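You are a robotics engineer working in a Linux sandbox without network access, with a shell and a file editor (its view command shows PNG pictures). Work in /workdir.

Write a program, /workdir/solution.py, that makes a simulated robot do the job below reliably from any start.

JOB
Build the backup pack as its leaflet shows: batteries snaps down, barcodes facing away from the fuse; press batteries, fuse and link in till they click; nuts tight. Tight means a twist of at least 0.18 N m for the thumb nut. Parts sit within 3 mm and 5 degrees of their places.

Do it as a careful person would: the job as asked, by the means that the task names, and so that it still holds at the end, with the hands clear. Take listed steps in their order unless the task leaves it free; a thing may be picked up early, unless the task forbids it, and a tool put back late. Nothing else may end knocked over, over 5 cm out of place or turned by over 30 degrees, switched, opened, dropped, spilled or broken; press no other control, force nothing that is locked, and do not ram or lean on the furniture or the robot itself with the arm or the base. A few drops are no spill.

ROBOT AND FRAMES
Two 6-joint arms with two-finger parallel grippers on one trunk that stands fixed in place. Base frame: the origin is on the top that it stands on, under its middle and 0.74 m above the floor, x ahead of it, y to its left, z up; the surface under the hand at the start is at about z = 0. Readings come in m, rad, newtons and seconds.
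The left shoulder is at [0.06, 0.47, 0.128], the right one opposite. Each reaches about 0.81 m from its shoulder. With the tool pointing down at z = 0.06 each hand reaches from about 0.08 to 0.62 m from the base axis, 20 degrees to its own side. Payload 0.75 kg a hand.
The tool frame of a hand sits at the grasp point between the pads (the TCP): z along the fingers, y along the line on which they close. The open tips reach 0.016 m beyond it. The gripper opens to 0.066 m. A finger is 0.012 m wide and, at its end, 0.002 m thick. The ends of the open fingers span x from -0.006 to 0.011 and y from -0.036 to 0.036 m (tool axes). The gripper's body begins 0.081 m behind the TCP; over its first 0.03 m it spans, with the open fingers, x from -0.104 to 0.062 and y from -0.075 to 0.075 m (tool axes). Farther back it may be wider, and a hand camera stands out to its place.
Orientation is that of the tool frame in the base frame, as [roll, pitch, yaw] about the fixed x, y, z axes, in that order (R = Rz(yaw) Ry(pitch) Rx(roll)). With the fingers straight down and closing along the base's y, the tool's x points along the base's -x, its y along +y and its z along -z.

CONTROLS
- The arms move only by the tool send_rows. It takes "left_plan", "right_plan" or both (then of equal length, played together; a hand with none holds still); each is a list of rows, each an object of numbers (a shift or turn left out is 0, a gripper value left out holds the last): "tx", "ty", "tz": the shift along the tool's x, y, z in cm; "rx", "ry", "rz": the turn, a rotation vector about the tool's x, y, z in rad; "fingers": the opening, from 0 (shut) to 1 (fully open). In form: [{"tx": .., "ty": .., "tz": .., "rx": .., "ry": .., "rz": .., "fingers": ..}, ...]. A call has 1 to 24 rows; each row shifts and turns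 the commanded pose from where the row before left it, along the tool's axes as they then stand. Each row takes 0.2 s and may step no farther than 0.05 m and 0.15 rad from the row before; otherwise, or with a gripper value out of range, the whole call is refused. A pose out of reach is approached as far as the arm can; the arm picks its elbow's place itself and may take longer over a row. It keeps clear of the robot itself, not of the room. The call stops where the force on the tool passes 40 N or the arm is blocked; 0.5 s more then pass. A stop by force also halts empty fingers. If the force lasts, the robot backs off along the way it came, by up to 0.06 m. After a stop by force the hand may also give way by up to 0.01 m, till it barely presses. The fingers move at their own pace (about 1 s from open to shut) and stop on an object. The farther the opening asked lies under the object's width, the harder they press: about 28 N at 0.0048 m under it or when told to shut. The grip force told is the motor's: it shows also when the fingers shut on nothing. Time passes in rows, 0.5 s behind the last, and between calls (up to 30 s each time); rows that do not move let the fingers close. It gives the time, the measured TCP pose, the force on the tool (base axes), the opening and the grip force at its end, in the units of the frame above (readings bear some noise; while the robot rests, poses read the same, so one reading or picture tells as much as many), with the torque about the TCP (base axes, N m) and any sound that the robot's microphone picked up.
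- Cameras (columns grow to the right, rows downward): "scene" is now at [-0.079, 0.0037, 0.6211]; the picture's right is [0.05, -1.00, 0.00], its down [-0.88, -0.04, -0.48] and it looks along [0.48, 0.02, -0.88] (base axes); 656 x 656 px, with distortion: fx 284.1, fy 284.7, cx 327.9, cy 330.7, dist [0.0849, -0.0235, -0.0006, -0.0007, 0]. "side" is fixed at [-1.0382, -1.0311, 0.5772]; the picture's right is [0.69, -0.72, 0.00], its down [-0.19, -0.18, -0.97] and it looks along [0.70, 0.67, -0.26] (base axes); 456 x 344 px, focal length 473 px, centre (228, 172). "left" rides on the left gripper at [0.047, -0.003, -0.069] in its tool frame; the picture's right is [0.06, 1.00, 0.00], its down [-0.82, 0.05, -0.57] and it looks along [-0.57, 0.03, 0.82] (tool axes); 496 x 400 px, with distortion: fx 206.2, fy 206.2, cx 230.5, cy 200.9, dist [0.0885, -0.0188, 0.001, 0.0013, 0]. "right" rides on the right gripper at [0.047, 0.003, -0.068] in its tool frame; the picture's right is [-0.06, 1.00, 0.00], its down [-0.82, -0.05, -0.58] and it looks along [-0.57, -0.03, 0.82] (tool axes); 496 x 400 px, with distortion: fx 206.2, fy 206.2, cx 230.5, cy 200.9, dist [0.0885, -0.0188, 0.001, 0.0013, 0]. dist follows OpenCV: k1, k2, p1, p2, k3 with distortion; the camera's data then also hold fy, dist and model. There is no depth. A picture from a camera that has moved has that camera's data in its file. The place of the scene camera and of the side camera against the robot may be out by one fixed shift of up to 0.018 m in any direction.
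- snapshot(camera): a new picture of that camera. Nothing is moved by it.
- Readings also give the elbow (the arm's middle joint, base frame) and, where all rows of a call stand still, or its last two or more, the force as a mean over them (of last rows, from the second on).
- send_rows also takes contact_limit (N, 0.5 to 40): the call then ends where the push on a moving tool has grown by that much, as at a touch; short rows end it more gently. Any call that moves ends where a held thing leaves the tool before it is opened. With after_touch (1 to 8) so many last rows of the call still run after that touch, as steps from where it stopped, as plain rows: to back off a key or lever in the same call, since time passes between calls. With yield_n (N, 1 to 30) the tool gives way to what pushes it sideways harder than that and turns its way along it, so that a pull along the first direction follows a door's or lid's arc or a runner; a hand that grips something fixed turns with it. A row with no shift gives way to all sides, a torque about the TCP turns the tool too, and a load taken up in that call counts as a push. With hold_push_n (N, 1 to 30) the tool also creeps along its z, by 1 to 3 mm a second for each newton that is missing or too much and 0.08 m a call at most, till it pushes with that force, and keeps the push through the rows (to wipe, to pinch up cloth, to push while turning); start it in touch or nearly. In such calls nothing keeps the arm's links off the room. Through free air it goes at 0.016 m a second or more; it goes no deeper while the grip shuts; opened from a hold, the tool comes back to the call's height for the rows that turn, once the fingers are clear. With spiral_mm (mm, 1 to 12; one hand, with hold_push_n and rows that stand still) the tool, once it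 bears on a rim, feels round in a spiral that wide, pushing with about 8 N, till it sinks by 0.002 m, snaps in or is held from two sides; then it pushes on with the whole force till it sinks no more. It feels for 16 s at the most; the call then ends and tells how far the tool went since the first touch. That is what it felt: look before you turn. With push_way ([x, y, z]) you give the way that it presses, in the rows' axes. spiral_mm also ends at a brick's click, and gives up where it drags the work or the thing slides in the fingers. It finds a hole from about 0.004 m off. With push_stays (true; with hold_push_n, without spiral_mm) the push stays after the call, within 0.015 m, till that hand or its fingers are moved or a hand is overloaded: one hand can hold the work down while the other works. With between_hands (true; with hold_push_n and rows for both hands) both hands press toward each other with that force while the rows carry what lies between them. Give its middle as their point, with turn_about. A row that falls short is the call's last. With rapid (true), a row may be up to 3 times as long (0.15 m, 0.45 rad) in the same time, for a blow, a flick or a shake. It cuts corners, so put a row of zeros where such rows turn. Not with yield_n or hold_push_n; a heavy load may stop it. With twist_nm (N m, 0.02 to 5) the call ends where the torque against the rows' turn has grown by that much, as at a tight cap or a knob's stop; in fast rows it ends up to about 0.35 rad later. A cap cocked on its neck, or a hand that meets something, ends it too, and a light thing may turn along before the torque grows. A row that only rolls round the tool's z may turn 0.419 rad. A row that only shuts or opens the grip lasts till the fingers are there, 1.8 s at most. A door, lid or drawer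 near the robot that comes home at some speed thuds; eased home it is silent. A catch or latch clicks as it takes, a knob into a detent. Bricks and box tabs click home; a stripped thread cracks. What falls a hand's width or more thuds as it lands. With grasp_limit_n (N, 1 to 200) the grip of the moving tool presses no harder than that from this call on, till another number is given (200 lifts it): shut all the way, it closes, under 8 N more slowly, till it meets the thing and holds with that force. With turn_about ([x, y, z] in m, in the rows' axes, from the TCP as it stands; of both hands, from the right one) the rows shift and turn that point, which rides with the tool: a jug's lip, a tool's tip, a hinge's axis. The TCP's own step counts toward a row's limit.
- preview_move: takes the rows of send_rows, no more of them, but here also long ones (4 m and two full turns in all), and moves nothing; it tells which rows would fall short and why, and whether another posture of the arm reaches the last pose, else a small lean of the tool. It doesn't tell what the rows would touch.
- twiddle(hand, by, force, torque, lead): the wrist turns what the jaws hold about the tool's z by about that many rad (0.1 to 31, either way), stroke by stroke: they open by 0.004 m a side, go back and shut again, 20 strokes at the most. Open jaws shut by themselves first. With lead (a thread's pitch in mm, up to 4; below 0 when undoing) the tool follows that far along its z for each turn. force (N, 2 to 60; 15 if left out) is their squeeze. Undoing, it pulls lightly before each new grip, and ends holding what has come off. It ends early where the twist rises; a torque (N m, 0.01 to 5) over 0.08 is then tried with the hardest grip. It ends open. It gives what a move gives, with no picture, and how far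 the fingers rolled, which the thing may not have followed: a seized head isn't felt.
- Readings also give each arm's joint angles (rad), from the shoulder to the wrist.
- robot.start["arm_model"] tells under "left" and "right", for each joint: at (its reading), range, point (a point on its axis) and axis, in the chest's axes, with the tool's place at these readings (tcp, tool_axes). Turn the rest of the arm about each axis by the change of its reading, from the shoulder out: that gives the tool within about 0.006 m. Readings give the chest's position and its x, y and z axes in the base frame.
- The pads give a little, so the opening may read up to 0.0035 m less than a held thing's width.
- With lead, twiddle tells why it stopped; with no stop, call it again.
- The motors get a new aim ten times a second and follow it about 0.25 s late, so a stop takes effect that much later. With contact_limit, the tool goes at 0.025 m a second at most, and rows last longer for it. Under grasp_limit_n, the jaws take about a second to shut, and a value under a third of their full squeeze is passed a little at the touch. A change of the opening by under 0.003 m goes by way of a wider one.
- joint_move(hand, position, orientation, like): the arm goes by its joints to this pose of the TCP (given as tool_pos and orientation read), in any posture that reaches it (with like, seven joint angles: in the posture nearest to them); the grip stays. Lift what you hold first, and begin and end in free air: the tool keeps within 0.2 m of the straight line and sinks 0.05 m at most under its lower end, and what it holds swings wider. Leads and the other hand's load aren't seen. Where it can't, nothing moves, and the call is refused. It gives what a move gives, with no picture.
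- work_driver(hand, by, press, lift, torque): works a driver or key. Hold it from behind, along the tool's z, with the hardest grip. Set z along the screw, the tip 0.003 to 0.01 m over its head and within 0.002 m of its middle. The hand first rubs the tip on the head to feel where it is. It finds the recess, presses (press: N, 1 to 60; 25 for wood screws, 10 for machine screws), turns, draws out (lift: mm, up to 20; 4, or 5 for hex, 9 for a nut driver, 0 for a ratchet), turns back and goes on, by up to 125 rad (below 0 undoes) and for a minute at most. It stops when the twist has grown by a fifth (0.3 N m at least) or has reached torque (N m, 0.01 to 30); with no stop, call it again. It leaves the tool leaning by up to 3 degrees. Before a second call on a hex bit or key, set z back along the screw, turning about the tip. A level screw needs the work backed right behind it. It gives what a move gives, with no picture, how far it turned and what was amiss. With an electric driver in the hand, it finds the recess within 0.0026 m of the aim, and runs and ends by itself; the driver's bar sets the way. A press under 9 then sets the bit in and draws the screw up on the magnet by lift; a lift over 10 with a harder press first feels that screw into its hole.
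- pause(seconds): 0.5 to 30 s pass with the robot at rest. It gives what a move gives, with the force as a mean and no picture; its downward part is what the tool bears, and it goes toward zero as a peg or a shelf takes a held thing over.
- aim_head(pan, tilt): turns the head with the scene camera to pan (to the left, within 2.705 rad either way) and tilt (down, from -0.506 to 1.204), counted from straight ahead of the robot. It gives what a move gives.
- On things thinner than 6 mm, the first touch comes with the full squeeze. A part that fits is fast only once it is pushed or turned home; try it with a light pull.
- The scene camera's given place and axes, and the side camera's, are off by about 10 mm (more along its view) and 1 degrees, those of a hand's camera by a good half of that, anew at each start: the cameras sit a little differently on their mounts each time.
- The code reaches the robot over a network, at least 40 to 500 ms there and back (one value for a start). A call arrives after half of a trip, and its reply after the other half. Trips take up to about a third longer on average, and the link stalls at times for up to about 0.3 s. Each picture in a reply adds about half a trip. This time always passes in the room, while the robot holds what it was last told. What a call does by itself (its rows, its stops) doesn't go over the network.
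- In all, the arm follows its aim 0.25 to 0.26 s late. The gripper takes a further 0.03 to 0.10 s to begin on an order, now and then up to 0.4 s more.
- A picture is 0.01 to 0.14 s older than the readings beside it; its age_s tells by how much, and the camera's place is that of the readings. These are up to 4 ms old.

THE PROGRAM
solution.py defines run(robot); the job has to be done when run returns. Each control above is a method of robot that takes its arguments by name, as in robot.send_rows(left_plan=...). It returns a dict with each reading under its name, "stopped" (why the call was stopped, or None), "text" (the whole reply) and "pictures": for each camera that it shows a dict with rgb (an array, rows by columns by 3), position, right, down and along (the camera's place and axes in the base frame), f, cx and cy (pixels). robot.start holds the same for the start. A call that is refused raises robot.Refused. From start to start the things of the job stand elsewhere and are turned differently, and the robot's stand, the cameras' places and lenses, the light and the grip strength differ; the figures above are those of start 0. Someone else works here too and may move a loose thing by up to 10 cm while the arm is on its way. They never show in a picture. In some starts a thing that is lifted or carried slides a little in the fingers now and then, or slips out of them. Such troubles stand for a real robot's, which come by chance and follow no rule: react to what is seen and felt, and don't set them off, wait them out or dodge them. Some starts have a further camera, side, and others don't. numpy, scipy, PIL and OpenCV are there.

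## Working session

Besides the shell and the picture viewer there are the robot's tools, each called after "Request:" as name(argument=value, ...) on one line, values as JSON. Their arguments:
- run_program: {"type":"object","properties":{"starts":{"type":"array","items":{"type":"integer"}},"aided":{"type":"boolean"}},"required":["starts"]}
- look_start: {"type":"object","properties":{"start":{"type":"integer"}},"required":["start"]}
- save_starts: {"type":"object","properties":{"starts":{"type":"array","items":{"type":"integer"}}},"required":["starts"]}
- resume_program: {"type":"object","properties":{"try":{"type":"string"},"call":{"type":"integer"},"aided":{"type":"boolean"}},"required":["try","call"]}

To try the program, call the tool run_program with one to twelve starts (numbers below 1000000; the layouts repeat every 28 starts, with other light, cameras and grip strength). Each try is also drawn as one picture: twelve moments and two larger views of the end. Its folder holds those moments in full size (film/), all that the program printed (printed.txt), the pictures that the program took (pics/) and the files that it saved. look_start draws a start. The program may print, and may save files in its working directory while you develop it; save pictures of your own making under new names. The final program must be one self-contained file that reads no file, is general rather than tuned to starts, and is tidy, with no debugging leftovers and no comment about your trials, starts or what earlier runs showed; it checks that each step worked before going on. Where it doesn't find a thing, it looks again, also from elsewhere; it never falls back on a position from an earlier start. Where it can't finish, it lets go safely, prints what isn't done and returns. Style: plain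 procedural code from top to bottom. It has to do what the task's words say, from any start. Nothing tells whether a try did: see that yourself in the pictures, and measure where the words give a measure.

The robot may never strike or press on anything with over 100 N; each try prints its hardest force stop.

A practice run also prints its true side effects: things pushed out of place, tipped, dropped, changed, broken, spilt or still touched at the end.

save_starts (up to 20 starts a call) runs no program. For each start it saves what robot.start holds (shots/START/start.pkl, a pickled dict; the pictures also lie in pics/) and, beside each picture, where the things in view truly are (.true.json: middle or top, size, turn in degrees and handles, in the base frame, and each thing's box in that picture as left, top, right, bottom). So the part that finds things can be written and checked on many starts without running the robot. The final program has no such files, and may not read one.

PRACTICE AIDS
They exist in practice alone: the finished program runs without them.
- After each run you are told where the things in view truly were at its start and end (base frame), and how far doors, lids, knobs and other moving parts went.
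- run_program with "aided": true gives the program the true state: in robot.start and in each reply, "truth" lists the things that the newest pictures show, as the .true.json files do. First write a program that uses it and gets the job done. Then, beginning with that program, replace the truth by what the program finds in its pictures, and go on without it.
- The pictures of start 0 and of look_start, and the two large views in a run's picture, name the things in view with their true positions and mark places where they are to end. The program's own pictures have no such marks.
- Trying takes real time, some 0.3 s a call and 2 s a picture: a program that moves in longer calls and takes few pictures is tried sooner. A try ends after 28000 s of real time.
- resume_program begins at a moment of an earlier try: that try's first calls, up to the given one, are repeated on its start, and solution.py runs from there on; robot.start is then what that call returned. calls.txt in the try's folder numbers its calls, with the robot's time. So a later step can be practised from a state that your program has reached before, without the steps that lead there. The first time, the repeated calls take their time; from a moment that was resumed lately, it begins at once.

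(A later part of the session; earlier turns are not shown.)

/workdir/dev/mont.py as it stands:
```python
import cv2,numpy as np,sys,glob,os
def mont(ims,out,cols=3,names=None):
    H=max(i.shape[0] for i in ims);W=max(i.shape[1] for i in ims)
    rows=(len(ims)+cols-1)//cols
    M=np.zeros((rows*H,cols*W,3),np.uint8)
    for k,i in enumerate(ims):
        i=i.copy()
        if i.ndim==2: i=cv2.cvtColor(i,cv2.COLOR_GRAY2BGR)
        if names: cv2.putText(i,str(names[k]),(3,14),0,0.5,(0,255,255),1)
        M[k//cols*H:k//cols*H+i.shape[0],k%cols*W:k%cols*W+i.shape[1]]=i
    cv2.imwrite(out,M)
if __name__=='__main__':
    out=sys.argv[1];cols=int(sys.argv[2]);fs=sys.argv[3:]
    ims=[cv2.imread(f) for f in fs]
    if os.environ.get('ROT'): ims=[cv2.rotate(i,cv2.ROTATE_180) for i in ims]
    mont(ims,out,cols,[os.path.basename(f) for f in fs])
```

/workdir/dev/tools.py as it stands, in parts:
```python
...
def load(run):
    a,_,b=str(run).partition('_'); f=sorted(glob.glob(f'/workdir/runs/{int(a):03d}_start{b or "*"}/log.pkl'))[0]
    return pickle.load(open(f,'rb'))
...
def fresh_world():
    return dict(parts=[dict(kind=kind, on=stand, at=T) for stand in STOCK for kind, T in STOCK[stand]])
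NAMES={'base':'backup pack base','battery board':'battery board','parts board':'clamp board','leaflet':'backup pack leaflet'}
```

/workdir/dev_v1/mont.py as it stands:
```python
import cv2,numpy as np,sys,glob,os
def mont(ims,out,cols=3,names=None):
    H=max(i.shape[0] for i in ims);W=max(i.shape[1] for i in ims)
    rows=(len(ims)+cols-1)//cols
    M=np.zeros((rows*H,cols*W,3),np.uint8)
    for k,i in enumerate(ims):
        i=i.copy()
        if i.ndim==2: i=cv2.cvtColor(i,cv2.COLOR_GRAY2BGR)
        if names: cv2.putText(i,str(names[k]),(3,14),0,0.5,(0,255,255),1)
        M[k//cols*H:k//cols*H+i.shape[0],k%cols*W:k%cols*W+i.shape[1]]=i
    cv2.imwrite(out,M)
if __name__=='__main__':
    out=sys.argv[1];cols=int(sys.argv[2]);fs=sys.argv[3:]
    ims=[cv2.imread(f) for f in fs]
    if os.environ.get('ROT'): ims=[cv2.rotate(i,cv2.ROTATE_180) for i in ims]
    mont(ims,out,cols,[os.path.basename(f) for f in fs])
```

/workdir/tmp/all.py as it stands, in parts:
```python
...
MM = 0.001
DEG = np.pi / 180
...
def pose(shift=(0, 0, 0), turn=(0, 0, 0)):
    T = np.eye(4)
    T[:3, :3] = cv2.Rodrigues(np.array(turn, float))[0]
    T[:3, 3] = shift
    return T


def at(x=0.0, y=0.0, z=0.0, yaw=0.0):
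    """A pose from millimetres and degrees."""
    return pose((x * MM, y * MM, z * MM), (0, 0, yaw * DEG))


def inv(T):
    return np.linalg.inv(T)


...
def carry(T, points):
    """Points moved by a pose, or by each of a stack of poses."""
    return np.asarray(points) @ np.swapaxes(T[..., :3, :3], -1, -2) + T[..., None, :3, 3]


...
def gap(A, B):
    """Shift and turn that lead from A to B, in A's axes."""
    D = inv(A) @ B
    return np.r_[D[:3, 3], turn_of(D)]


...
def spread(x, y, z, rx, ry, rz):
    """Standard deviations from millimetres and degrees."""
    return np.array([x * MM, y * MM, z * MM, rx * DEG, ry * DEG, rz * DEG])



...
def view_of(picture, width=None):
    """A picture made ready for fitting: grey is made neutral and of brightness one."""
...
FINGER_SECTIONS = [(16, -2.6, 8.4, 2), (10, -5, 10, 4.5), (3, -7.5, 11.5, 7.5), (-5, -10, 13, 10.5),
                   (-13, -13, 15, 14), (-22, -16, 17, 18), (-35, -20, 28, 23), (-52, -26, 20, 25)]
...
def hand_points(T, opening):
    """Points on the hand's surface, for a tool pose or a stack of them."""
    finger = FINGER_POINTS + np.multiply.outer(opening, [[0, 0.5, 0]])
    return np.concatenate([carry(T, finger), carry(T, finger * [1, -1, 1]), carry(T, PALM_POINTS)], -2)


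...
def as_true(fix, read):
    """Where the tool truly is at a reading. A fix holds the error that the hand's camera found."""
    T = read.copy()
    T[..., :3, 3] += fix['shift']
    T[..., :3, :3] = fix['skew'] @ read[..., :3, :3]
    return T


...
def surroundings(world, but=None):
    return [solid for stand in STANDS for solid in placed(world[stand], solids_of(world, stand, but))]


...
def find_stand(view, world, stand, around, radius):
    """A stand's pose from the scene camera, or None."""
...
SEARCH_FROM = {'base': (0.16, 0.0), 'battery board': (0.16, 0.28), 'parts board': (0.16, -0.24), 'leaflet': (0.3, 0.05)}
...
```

View /workdir/tmp/m.png

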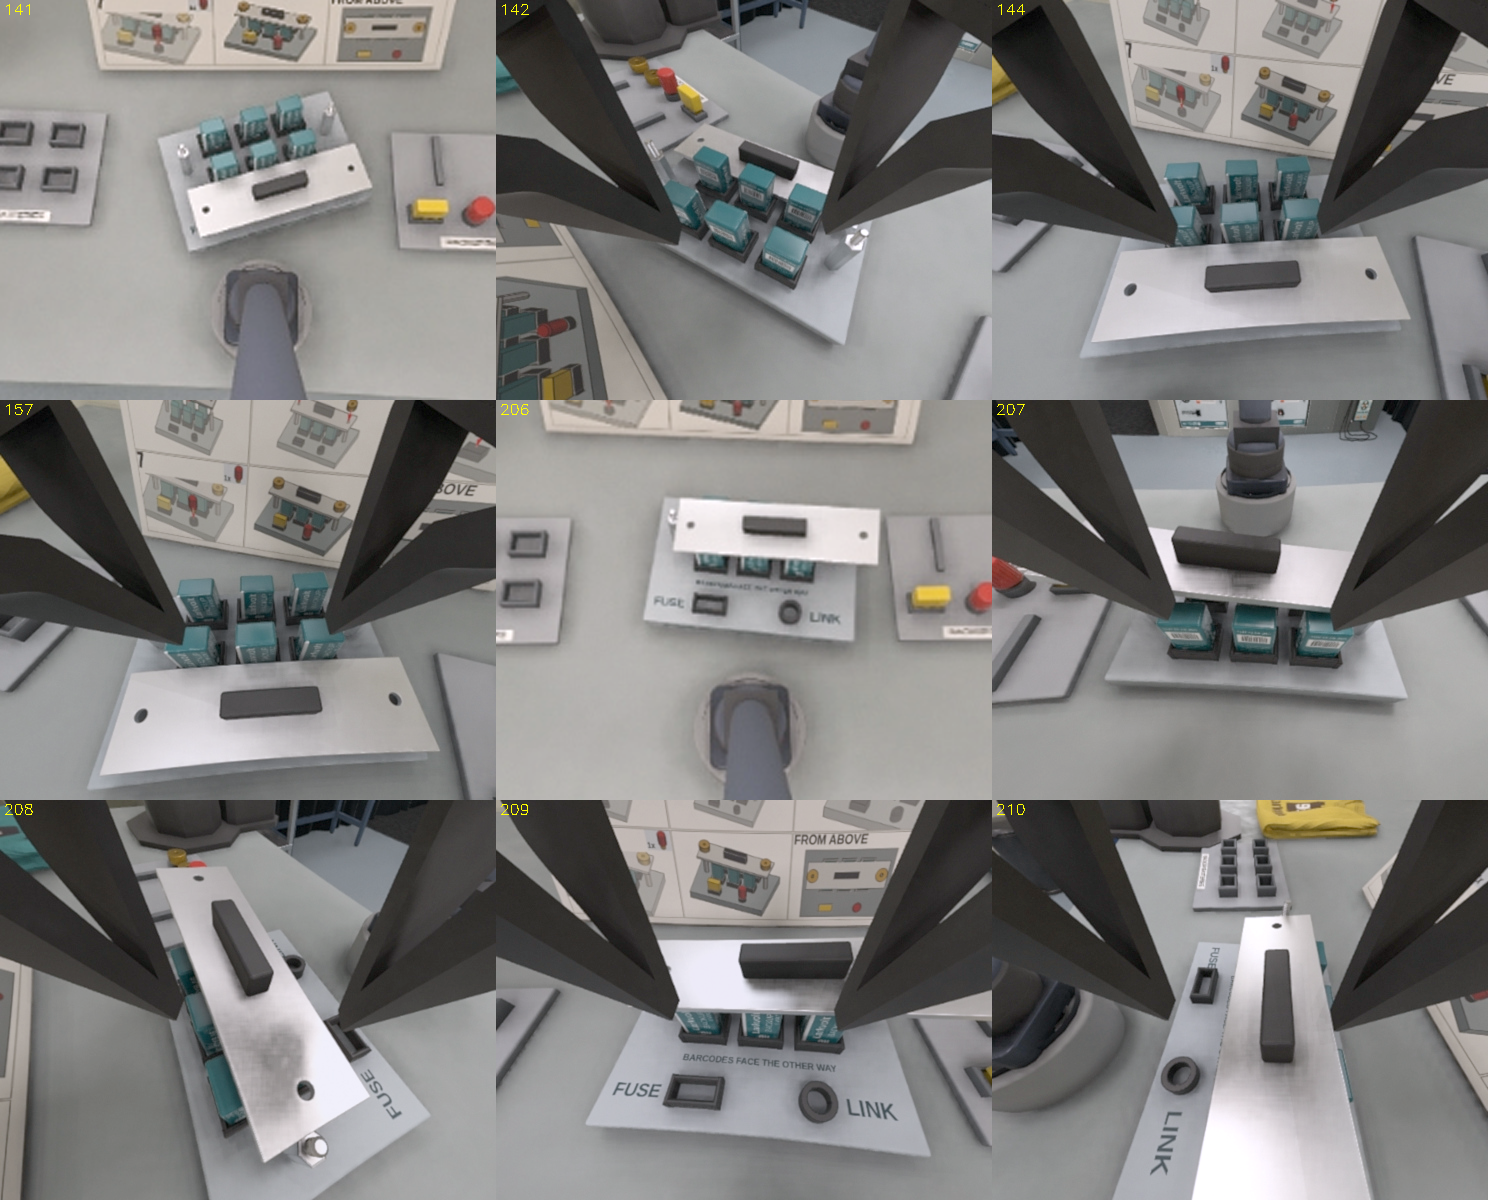

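```bash
cd /workdir/dev; cat > c2.py <<'E'
from tools import *
SEC=np.array(FINGER_SECTIONS+[(-81,-30,30,35)],float)*MM
BOX=dict(rail=(-35,35,75,-111,-81),bracket=(-104,62,25,-111,-81),camera=(35,65,20,-90,-55),wrist=(-45,45,45,-245,-111))
def parts(P,w):
    x,y,z=P[:,0],np.abs(P[:,1]),P[:,2]
    b,f,t=(np.interp(-z,-SEC[:,0],SEC[:,k]) for k in (1,2,3))
    o=dict(finger=np.max([b-x,x-f,w/2-y,y-w/2-t,z-.016,-.081-z],0))
    for n,(x0,x1,y1,z0,z1) in BOX.items(): o[n]=np.max([x0*MM-x,x-x1*MM,y-y1*MM,z0*MM-z,z-z1*MM],0)
    return o
def pts(solids):
    out=[];nm=[]
    for s in solids:
        for a,b in s['points'][s['edges'][:,:2]]:
            p=np.linspace(a,b,int(np.linalg.norm(b-a)/.003)+2); out.append(p); nm+=[s['colour']]*len(p)
    return np.concatenate(out),np.array(nm)
for run,st,calls in (('31_9','step3',(217,233,249,265,281,296,308)),('31_9','step4',(381,396,410,425)),('31_8','step3',(217,)),('31_6','ready',range(48,126))):
    a,b=run.split('_'); W=pickle.load(open(f'/workdir/runs/0{a}_start{b}/state_{st}.pkl','rb')); L=load(run)
    sol=surroundings(W,W['parts'][int(st[-1]) if st!='ready' else 0]); P,nm=pts(sol)
    n=0; cam=None
    for name,kw,r in L[1:]:
        if name=='note':
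            if kw['kind']=='view' and kw['what'][0] in('part',) and kw['width']: cam=(kw['camera'],last)
            if kw['kind']=='view' and kw['what'][0] in('sight',) and kw['width'] and cam is None: cam=(kw['camera'],last)
            continue
        n+=1
        if name=='snapshot': last=r; continue
        if n in calls and name=='send_rows' and cam:
            h='left' if 'left_plan' in kw else 'right'; arm=W['arms'][h=='right']
            def rd(r):
                T=pose(r[h+'_tool_pos']); T[:3,:3]=Rotation.from_euler('xyz',r[h+'_orientation']).as_matrix(); return T
            if list(cam[1]['pictures'])[0]!=h: continue
            true=cam[0]@inv(arm['mount']); R0=rd(cam[1]) if h+'_tool_pos' in cam[1] else prev
            T=as_true(dict(shift=(true-R0)[:3,3],skew=true[:3,:3]@R0[:3,:3].T),rd(r))
            Q=carry(inv(T),P); o=parts(Q,r[h+'_grip_width'])
            if min(v.min() for v in o.values())<0.006 or len(calls)<9: print(run,n,[(k,round(v.min()*1000),str(nm[v.argmin()]),(Q[v.argmin()]*1000).round().tolist()) for k,v in o.items() if v.min()<0.008],'tip z',round(hand_points(T,0.03)[:,2].min()*1000))
        if name=='send_rows': 
            h='left' if 'left_plan' in kw else 'right'
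            prev=pose(r[h+'_tool_pos']); prev[:3,:3]=Rotation.from_euler('xyz',r[h+'_orientation']).as_matrix()
E
python3 c2.py 2>&1 | cut -c1-220 | head -40; python3 - <<'E'
import pickle,glob,numpy as np
np.set_printoptions(precision=1,suppress=True,linewidth=200)
L=[a['learned'] for f in glob.glob('/workdir/runs/03[0]_start*/state_step*.pkl')+glob.glob('/workdir/runs/027_start*/state_step*.pkl') for a in pickle.load(open(f,'rb'))['arms']]
L=np.array(L)*1000; print(L.min(0).T,L.max(0).T,sep='\n')
print(pickle.load(open('/workdir/runs/031_start9/state_step4.pkl','rb'))['arms'][0]['learned'].T*1000)
E
```

```text
31_9 217 [('finger', 3, 'steel', [24.0, 31.0, -27.0])] tip z 53
31_9 233 [] tip z 63
31_9 249 [] tip z 70
31_9 265 [] tip z 58
31_9 281 [] tip z 57
31_9 296 [('finger', -3, 'steel', [24.0, 28.0, -34.0]), ('wrist', 8, 'print', [52.0, -53.0, -252.0])] tip z 61
31_9 308 [] tip z 59
31_9 381 [] tip z 41
31_9 396 [] tip z 39
31_9 410 [] tip z 35
31_9 425 [] tip z 56
31_8 217 [('finger', -1, 'steel', [24.0, -36.0, -66.0])] tip z 30
31_6 53 [('bracket', 6, 'print', [-109.0, -31.0, -90.0])] tip z 24
31_6 59 [('finger', -5, 'print', [-8.0, -16.0, -11.0]), ('bracket', -7, 'print', [-97.0, 2.0, -89.0]), ('wrist', 2, 'print', [-47.0, -46.0, -176.0])] tip z -10
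31_6 66 [('finger', 2, 'print', [27.0, -55.0, -83.0]), ('rail', -11, 'light', [24.0, -62.0, -94.0]), ('bracket', 5, 'dark', [-108.0, -30.0, -109.0]), ('wrist', -6, 'print', [39.0, -38.0, -143.0])] tip z -18
31_6 94 [('wrist', 5, 'print', [50.0, -50.0, -161.0])] tip z 23
31_6 97 [('wrist', 5, 'print', [48.0, -50.0, -164.0])] tip z 17
31_6 102 [('finger', 4, 'light', [28.0, 9.0, -38.0]), ('rail', 2, 'light', [37.0, 75.0, -79.0]), ('bracket', 0, 'print', [61.0, 8.0, -81.0]), ('camera', -13, 'print', [51.0, 7.0, -70.0]), ('wrist', -7, 'print', [37.0, -3
31_6 107 [('wrist', 6, 'print', [51.0, -51.0, -161.0])] tip z 23
31_6 111 [('bracket', -1, 'light', [-76.0, 24.0, -110.0]), ('wrist', -15, 'print', [-29.0, 30.0, -142.0])] tip z -27
31_6 121 [('finger', -2, 'dark', [-3.0, -15.0, 10.0])] tip z 28
[[-6.3 -8.  -9.7 -4.6 -6.7 -6.1]
 [-6.2 -6.  -4.5 -4.  -7.9 -4.2]]
[[ 8.5  5.3 11.3  3.4  7.6  6.7]
 [ 4.6  4.1  6.   3.6  6.6  5. ]]
[[ -5.  -32.    0.2  10.7  15.8 -19.8]
 [ -5.   25.4  -1.   -1.9   5.2   1.5]]
```

```bash
cd /workdir/dev; python3 - <<'E'
s=open('c2.py').read()
s=s.replace("BOX=dict(","BOX=dict(official=(-104,62,75,-111,-81),behind=(-104,62,75,-270,-111),").replace(",('31_6','ready',range(48,126))","").replace("v.min()<0.008]","v.min()<0.02]")
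s=s.replace("'tip z',","'F',r[h+'_contact_force'],'M',r[h+'_moment'],'axes',T[:3,0].round(1),T[:3,2].round(1),(T[:3,3]*1000).round(),'tip z',")
open('c3.py','w').write(s)
E
python3 c3.py 2>&1 | cut -c1-420 | head -40
```

```text
31_9 217 [('finger', 3, 'steel', [24.0, 31.0, -27.0])] F [-5.5, 19.9, 29.8] M [-0.93, -1.31, 0.74] axes [ 0.8  0.1 -0.6] [-0.5 -0.3 -0.8] [176. 121.  73.] tip z 53
31_9 233 [('finger', 14, 'steel', [-31.0, -29.0, -23.0]), ('behind', 7, 'print', [-111.0, 45.0, -277.0])] F [-1.0, 3.2, 6.9] M [-0.11, -0.3, 0.08] axes [-0.8 -0.1  0.6] [-0.5 -0.3 -0.8] [173. 117.  80.] tip z 63
31_9 249 [('finger', 10, 'steel', [36.0, 28.0, -33.0]), ('behind', -3, 'print', [58.0, -49.0, -267.0]), ('camera', 18, 'steel', [39.0, 30.0, -37.0]), ('wrist', 17, 'print', [61.0, -50.0, -262.0])] F [-4.5, 15.4, 21.7] M [-0.44, -1.24, 0.78] axes [ 0.6  0.  -0.8] [-0.7 -0.3 -0.6] [164. 117.  89.] tip z 70
31_9 265 [('finger', 15, 'steel', [-35.0, -33.0, -33.0]), ('behind', 10, 'print', [-114.0, 43.0, -277.0])] F [-1.0, 2.8, 8.6] M [-0.19, -0.5, 0.1] axes [-0.8 -0.1  0.6] [-0.6 -0.3 -0.8] [163. 118.  75.] tip z 58
31_9 281 [('finger', 10, 'steel', [38.0, 30.0, -35.0]), ('camera', 17, 'steel', [42.0, 32.0, -38.0])] F [-1.1, 0.8, 7.1] M [-0.11, -0.38, 0.07] axes [ 0.8  0.1 -0.6] [-0.6 -0.3 -0.8] [160. 115.  77.] tip z 57
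31_9 296 [('finger', -3, 'steel', [24.0, 28.0, -34.0]), ('behind', -13, 'print', [48.0, -52.0, -257.0]), ('wrist', 8, 'print', [52.0, -53.0, -252.0])] F [-3.5, 16.4, 35.6] M [-0.72, -1.64, 0.71] axes [ 0.6  0.  -0.8] [-0.8 -0.3 -0.6] [174. 118.  80.] tip z 61
31_9 308 [('finger', 16, 'steel', [-36.0, -28.0, -35.0]), ('behind', 9, 'print', [-113.0, 50.0, -279.0])] F [-3.1, 7.4, 17.7] M [-0.39, -0.98, 0.33] axes [-0.8 -0.1  0.6] [-0.6 -0.2 -0.8] [162. 113.  76.] tip z 59
31_9 381 [] F [-0.8, 1.6, 0.0] M [-0.05, 0.02, 0.0] axes [ 0.6 -0.5  0.6] [ 0.5 -0.4 -0.8] [252. 256.  56.] tip z 41
31_9 396 [('finger', 15, 'dark', [22.0, -26.0, 31.0])] F [-3.1, 1.8, 5.2] M [0.1, -0.06, 0.06] axes [-0.6  0.5 -0.6] [ 0.4 -0.4 -0.8] [237. 243.  57.] tip z 39
31_9 410 [('finger', 11, 'dark', [20.0, -25.0, 26.0])] F [0.6, 1.6, 3.8] M [-0.03, 0.02, -0.01] axes [-0.5  0.5 -0.7] [ 0.5 -0.5 -0.7] [233. 252.  53.] tip z 35
31_9 425 [] F [-0.4, 2.1, 3.2] M [0.09, -0.01, 0.02] axes [ 0.6 -0.5  0.6] [ 0.5 -0.4 -0.8] [244. 257.  71.] tip z 56
31_8 217 [('finger', -1, 'steel', [24.0, -36.0, -66.0]), ('official', 4, 'teal', [66.0, -65.0, -78.0]), ('rail', 11, 'steel', [29.0, -36.0, -70.0]), ('bracket', 11, 'steel', [29.0, -36.0, -70.0]), ('camera', 11, 'steel', [34.0, -31.0, -54.0])] F [-4.6, 11.9, 23.4] M [-1.79, -0.87, 0.15] axes [-0.1 -0.8 -0.6] [ 0.   0.6 -0.8] [183. 139.  48.] tip z 30
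```

View /workdir/runs/031_start9/film/04_566s.png

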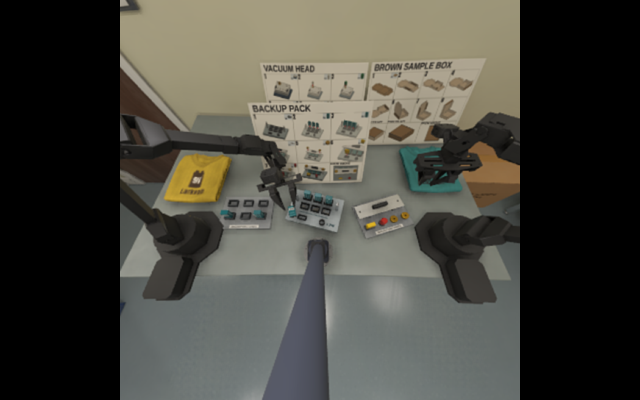

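```bash
cd /workdir; cp -r src src_v2; cat dev/t1.py; python3 - <<'E'
import pickle,json,glob
s=pickle.load(open('/workdir/shots/0/start.pkl','rb')); print(list(s)[:30]); print(glob.glob('/workdir/shots/0/pics/*'))
t=json.load(open(glob.glob('/workdir/shots/0/pics/*scene*.true.json')[0])); print([x for x in (t if isinstance(t,list) else t['things']) if 'leaflet' in x['name']])
E
grep -h "stand leaflet" runs/03[01]_*/log.txt | awk '{print $6,$7,$8,$9,$10,$11}' | uniq | head -30
```

```text
from tools import *
import tools
def true_world(s):
    world=fresh_world(); st=pickle.load(open(f'/workdir/shots/{s}/start.pkl','rb')); tr={}
    for f in glob.glob(f'/workdir/shots/{s}/pics/*.true.json'): tr.update({t['name']:t for t in json.load(open(f))['things']})
    view=view_of(st['pictures']['scene'])
    ROUGH={'base': (0.16, 0.0), 'battery board': (0.16, 0.28), 'parts board': (0.16, -0.24),'leaflet':(0.29,0.05)}
    off=None
    for stand,(x,y) in ROUGH.items():
        t=tr.get(NAMES[stand])
        if t is None or off is None: T=find_stand(view,world,stand,pose((x,y,0),(0,0,-90*DEG)),0.13)
        if t is not None:
            W=pose((*t['centre'][:2],0),(0,0,t['yaw']*DEG))@at(0,-96.5*(stand=='leaflet'))
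            if off is None: off=W@inv(T)
        else: W=off@T
        world[stand]=W
    for p in world['parts']: p['failures']=[]
    return world
def worlds():
    f='/workdir/tmp/worlds.pkl'
    if not os.path.exists(f): pickle.dump([true_world(s) for s in range(28)],open(f,'wb'))
    return pickle.load(open(f,'rb'))
def fake_arms(shift=(0,0,0)):
    return [dict(hand=h,fix=dict(shift=np.array(shift,float),skew=np.eye(3)),fixes=[]) for h in('left','right')]
def steps(world):
    P=world['parts']
    return [(p,at(*s,DECK)) for p,s in zip(P[:6],SOCKETS)]+[(P[6],at(0,20,PLATE_SEAT)),(P[7],at(*STUDS[0],NUT_SEAT)),(P[8],at(*STUDS[1],NUT_SEAT)),(P[9],at(*FUSE_SOCKET,DECK)),(P[10],at(*LINK_SOCKET,DECK))]
def simulate(world,arms,part,seat):
    o=[]
    for k in range(6):
        r=plan(world,arms,part,seat)
        if r is None: o.append('NONE'); break
        arm,g,pl=r
        o.append('%s%d/%d:%d,%d'%(arm['hand'][0],g['width']/MM,round((g['opening']-g['width'])/MM),round(lean_of(place_of(world,part)@g['at'])/DEG),round(lean_of(pl['at']@g['at'])/DEG)))
        part.update(on=pl['stand'],at=pl['at'])
        if pl['seat']: break
    part.update(on='base',at=seat)
    return '>'.join(o)
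if __name__=='__main__':
    print({k:len(g['at']) for k,g in GRASPS.items()})
    rng=np.random.default_rng(0)
    for s,world in enumerate(worlds()):
        t0=time.time(); arms=fake_arms()
        for p in world['parts'][:6]: p['at']=p['at']@at(yaw=180*rng.integers(2))
        print(s,' '.join(simulate(world,arms,p,seat) for p,seat in steps(world)),'%.0fs'%(time.time()-t0),flush=True)
['stopped', 'text', 'clock', 'left_tool_pos', 'left_orientation', 'left_contact_force', 'left_moment', 'left_grip_width', 'left_grasp_force', 'left_joint angles', 'left_elbow', 'right_tool_pos', 'right_orientation', 'right_contact_force', 'right_moment', 'right_grip_width', 'right_grasp_force', 'right_joint angles', 'right_elbow', 'chest position', 'chest axes', 'head pan, tilt', 'pictures', 'arm_model']
['/workdir/shots/0/pics/000_scene.png', '/workdir/shots/0/pics/000_left.json', '/workdir/shots/0/pics/000_left.png', '/workdir/shots/0/pics/000_side.true.json', '/workdir/shots/0/pics/000_scene.json', '/workdir/shots/0/pics/000_scene.true.json', '/workdir/shots/0/pics/000_right.true.json', '/workdir/shots/0/pics/000_right.png', '/workdir/shots/0/pics/000_left.true.json', '/workdir/shots/0/pics/000_side.json', '/workdir/shots/0/pics/000_right.json', '/workdir/shots/0/pics/000_side.png']
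[{'name': 'backup pack leaflet', 'centre': [0.366, -0.003, 0.133], 'size': [0.42, 0.193, 0.265], 'yaw': -91.0, 'tilt': 0, 'foot_top_z': [0.0, 0.265], 'box': [224, 177, 454, 328]}, {'name': 'vacuum head leaflet', 'centre': [0.621, 0.02, 0.133], 'size': [0.42, 0.193, 0.265], 'yaw': -90.0, 'tilt': 0, 'foot_top_z': [0.0, 0.265], 'box': [236, 103, 426, 184]}]
0.777 [299.72 41.28 4.88] -90.437 
0.655 [323.5 14.86 -2.14] -89.609 
0.599 [293.75 38.18 5.17] -85.994 
0.787 [285.55 128.23 10.54] -91.478 
0.786 [285.62 128.23 10.46] -91.499 
0.657 [312.47 -10.12 -3.08] -85.933 
0.661 [311.93 -10.16 -2.96] -85.963 
0.659 [311.9 -10.16 -2.96] -85.972 
0.661 [311.91 -10.16 -2.96] -85.969 
0.661 [311.92 -10.17 -2.95] -85.964 
0.661 [311.94 -10.17 -2.95] -85.959 
0.66 [311.93 -10.15 -2.98] -85.971 
0.659 [311.91 -10.16 -2.97] -85.969 
0.659 [311.87 -10.17 -2.92] -85.967 
0.662 [311.93 -10.16 -2.97] -85.967 
0.661 [311.89 -10.17 -2.93] -85.97 
0.658 [311.89 -10.16 -2.94] -85.975 
0.661 [311.92 -10.17 -2.95] -85.96 
0.661 [311.94 -10.15 -2.98] -85.97 
0.661 [311.89 -10.16 -2.94] -85.976 
0.654 [296.38 29.81 3.04] -93.947 
0.649 [296.55 29.8 3.09] -93.99 
0.657 [318.03 28.76 3.63] -97.363 
0.702 [336.1 25.31 3.41] -93.282 
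0.699 [336.12 25.25 3.41] -93.261 
0.7 [336.1 25.25 3.42] -93.265 
0.699 [336.12 25.28 3.41] -93.27 
0.699 [336.09 25.26 3.42] -93.268 
0.7 [336.1 25.26 3.42] -93.269 
0.698 [336.12 25.26 3.41] -93.262 
```

```bash
cd /workdir/dev; cat > m1.py <<'E'
from tools import *
out=[]
for s in range(28):
    world=fresh_world(); st=pickle.load(open(f'/workdir/shots/{s}/start.pkl','rb')); tr={}
    for f in glob.glob(f'/workdir/shots/{s}/pics/*.true.json'): tr.update({t['name']:t for t in json.load(open(f))['things']})
    view=view_of(st['pictures']['scene']); E={}
    for stand,(x,y) in SEARCH_FROM.items():
        t=tr.get(NAMES[stand])
        if t is None: continue
        W=pose((*t['centre'][:2],0),(0,0,t['yaw']*DEG))@at(0,-96.5*(stand=='leaflet'))
        T=find_stand(view,world,stand,W,0.04)
        if T is not None: E[stand]=(W,T)
    if 'base' not in E: continue
    print(s,*[f"{k[:7]} {(gap(inv(E['base'][0])@W,inv(E['base'][1])@T)/spread(1,1,1,1,1,1))[[0,1,5]].round(0)}" for k,(W,T) in E.items() if k!='base'],'| base',(gap(*E['base'])/spread(1,1,1,1,1,1))[[0,1,5]].round(0))
E
python3 m1.py
```

```text
0 parts b [6. 0. 0.] leaflet [2. 8. 0.] | base [-12.   2.   0.]
1 parts b [-3.  4.  0.] leaflet [ 2. 11.  1.] | base [-12. -13.   0.]
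2 parts b [-5.  2. -0.] leaflet [-1.  2. -1.] | base [-6.  1. -0.]
3 battery [ 6. -1.  0.] parts b [-4.  3. -0.] leaflet [0. 3. 1.] | base [ 7.  2. -0.]
4 battery [ 7.  1. -0.] parts b [-7.  1.  1.] leaflet [-1.  5. -1.] | base [-9.  2.  0.]
5 battery [-2.  1. -0.] leaflet [1. 4. 1.] | base [-18.  -1.   1.]
6 battery [ 3. -2.  0.] parts b [-2.  3.  0.] leaflet [-1.  4.  0.] | base [ 0. -2.  1.]
7 battery [ 3. -0. -0.] parts b [-2.  2.  0.] leaflet [-5.  4. -0.] | base [  1. -11.  -0.]
8 parts b [-5.  4. -0.] leaflet [-2.  4. -2.] | base [ 4. -9. -0.]
9 battery [-1.  0.  0.] parts b [ 3. -0. -0.] leaflet [  1. -13.   0.] | base [-13.  10.   1.]
10 parts b [-6.  1.  0.] leaflet [ 0. 10. -1.] | base [10. -4.  0.]
11 battery [5. 1. 0.] | base [-11.   7.  -0.]
12 battery [ 3.  0. -0.] | base [-12.   3.   1.]
13 battery [ 2. -2.  0.] leaflet [-6.  3.  0.] | base [  7. -11.  -1.]
14 parts b [-5. -1. -1.] leaflet [-1.  8. -1.] | base [ -4. -26.  -0.]
15 battery [ 5.  2. -0.] | base [-6. -6. -1.]
16 parts b [-6.  2. -0.] leaflet [-0.  3. -0.] | base [8. 1. 0.]
17 battery [ 3. -1. -0.] parts b [-2.  2.  0.] leaflet [  2. -15.   0.] | base [ -6. -10.   0.]
18 battery [-4. -1. -0.] | base [10. -1. -0.]
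19 battery [-6.  1.  0.] parts b [ 4. -0. -0.] leaflet [ -3. -12.  -2.] | base [  9. -10.   1.]
20 battery [ 9. -0. -0.] | base [-3. -9.  0.]
21 battery [ 8.  4. -1.] parts b [-8. -1. -0.] leaflet [ 4.  2. -0.] | base [-3.  5.  0.]
22 battery [-4. -0.  0.] parts b [ 4. -1.  0.] leaflet [-0.  5. -0.] | base [-13.  -6.  -0.]
23 parts b [6. 3. 1.] leaflet [2. 8. 1.] | base [ -4. -10.  -1.]
24 battery [ 7. -1.  0.] parts b [-8.  3.  0.] leaflet [-3.  8. -0.] | base [-19.   2.   0.]
25 battery [ 6.  1. -1.] parts b [ 0. -1. -0.] | base [14.  0. -0.]
26 battery [11. -1. -0.] | base [11.  7. -0.]
27 battery [2. 1. 0.] parts b [-1.  2. -0.] leaflet [  1. -23.   3.] | base [ 4. -8.  1.]
```

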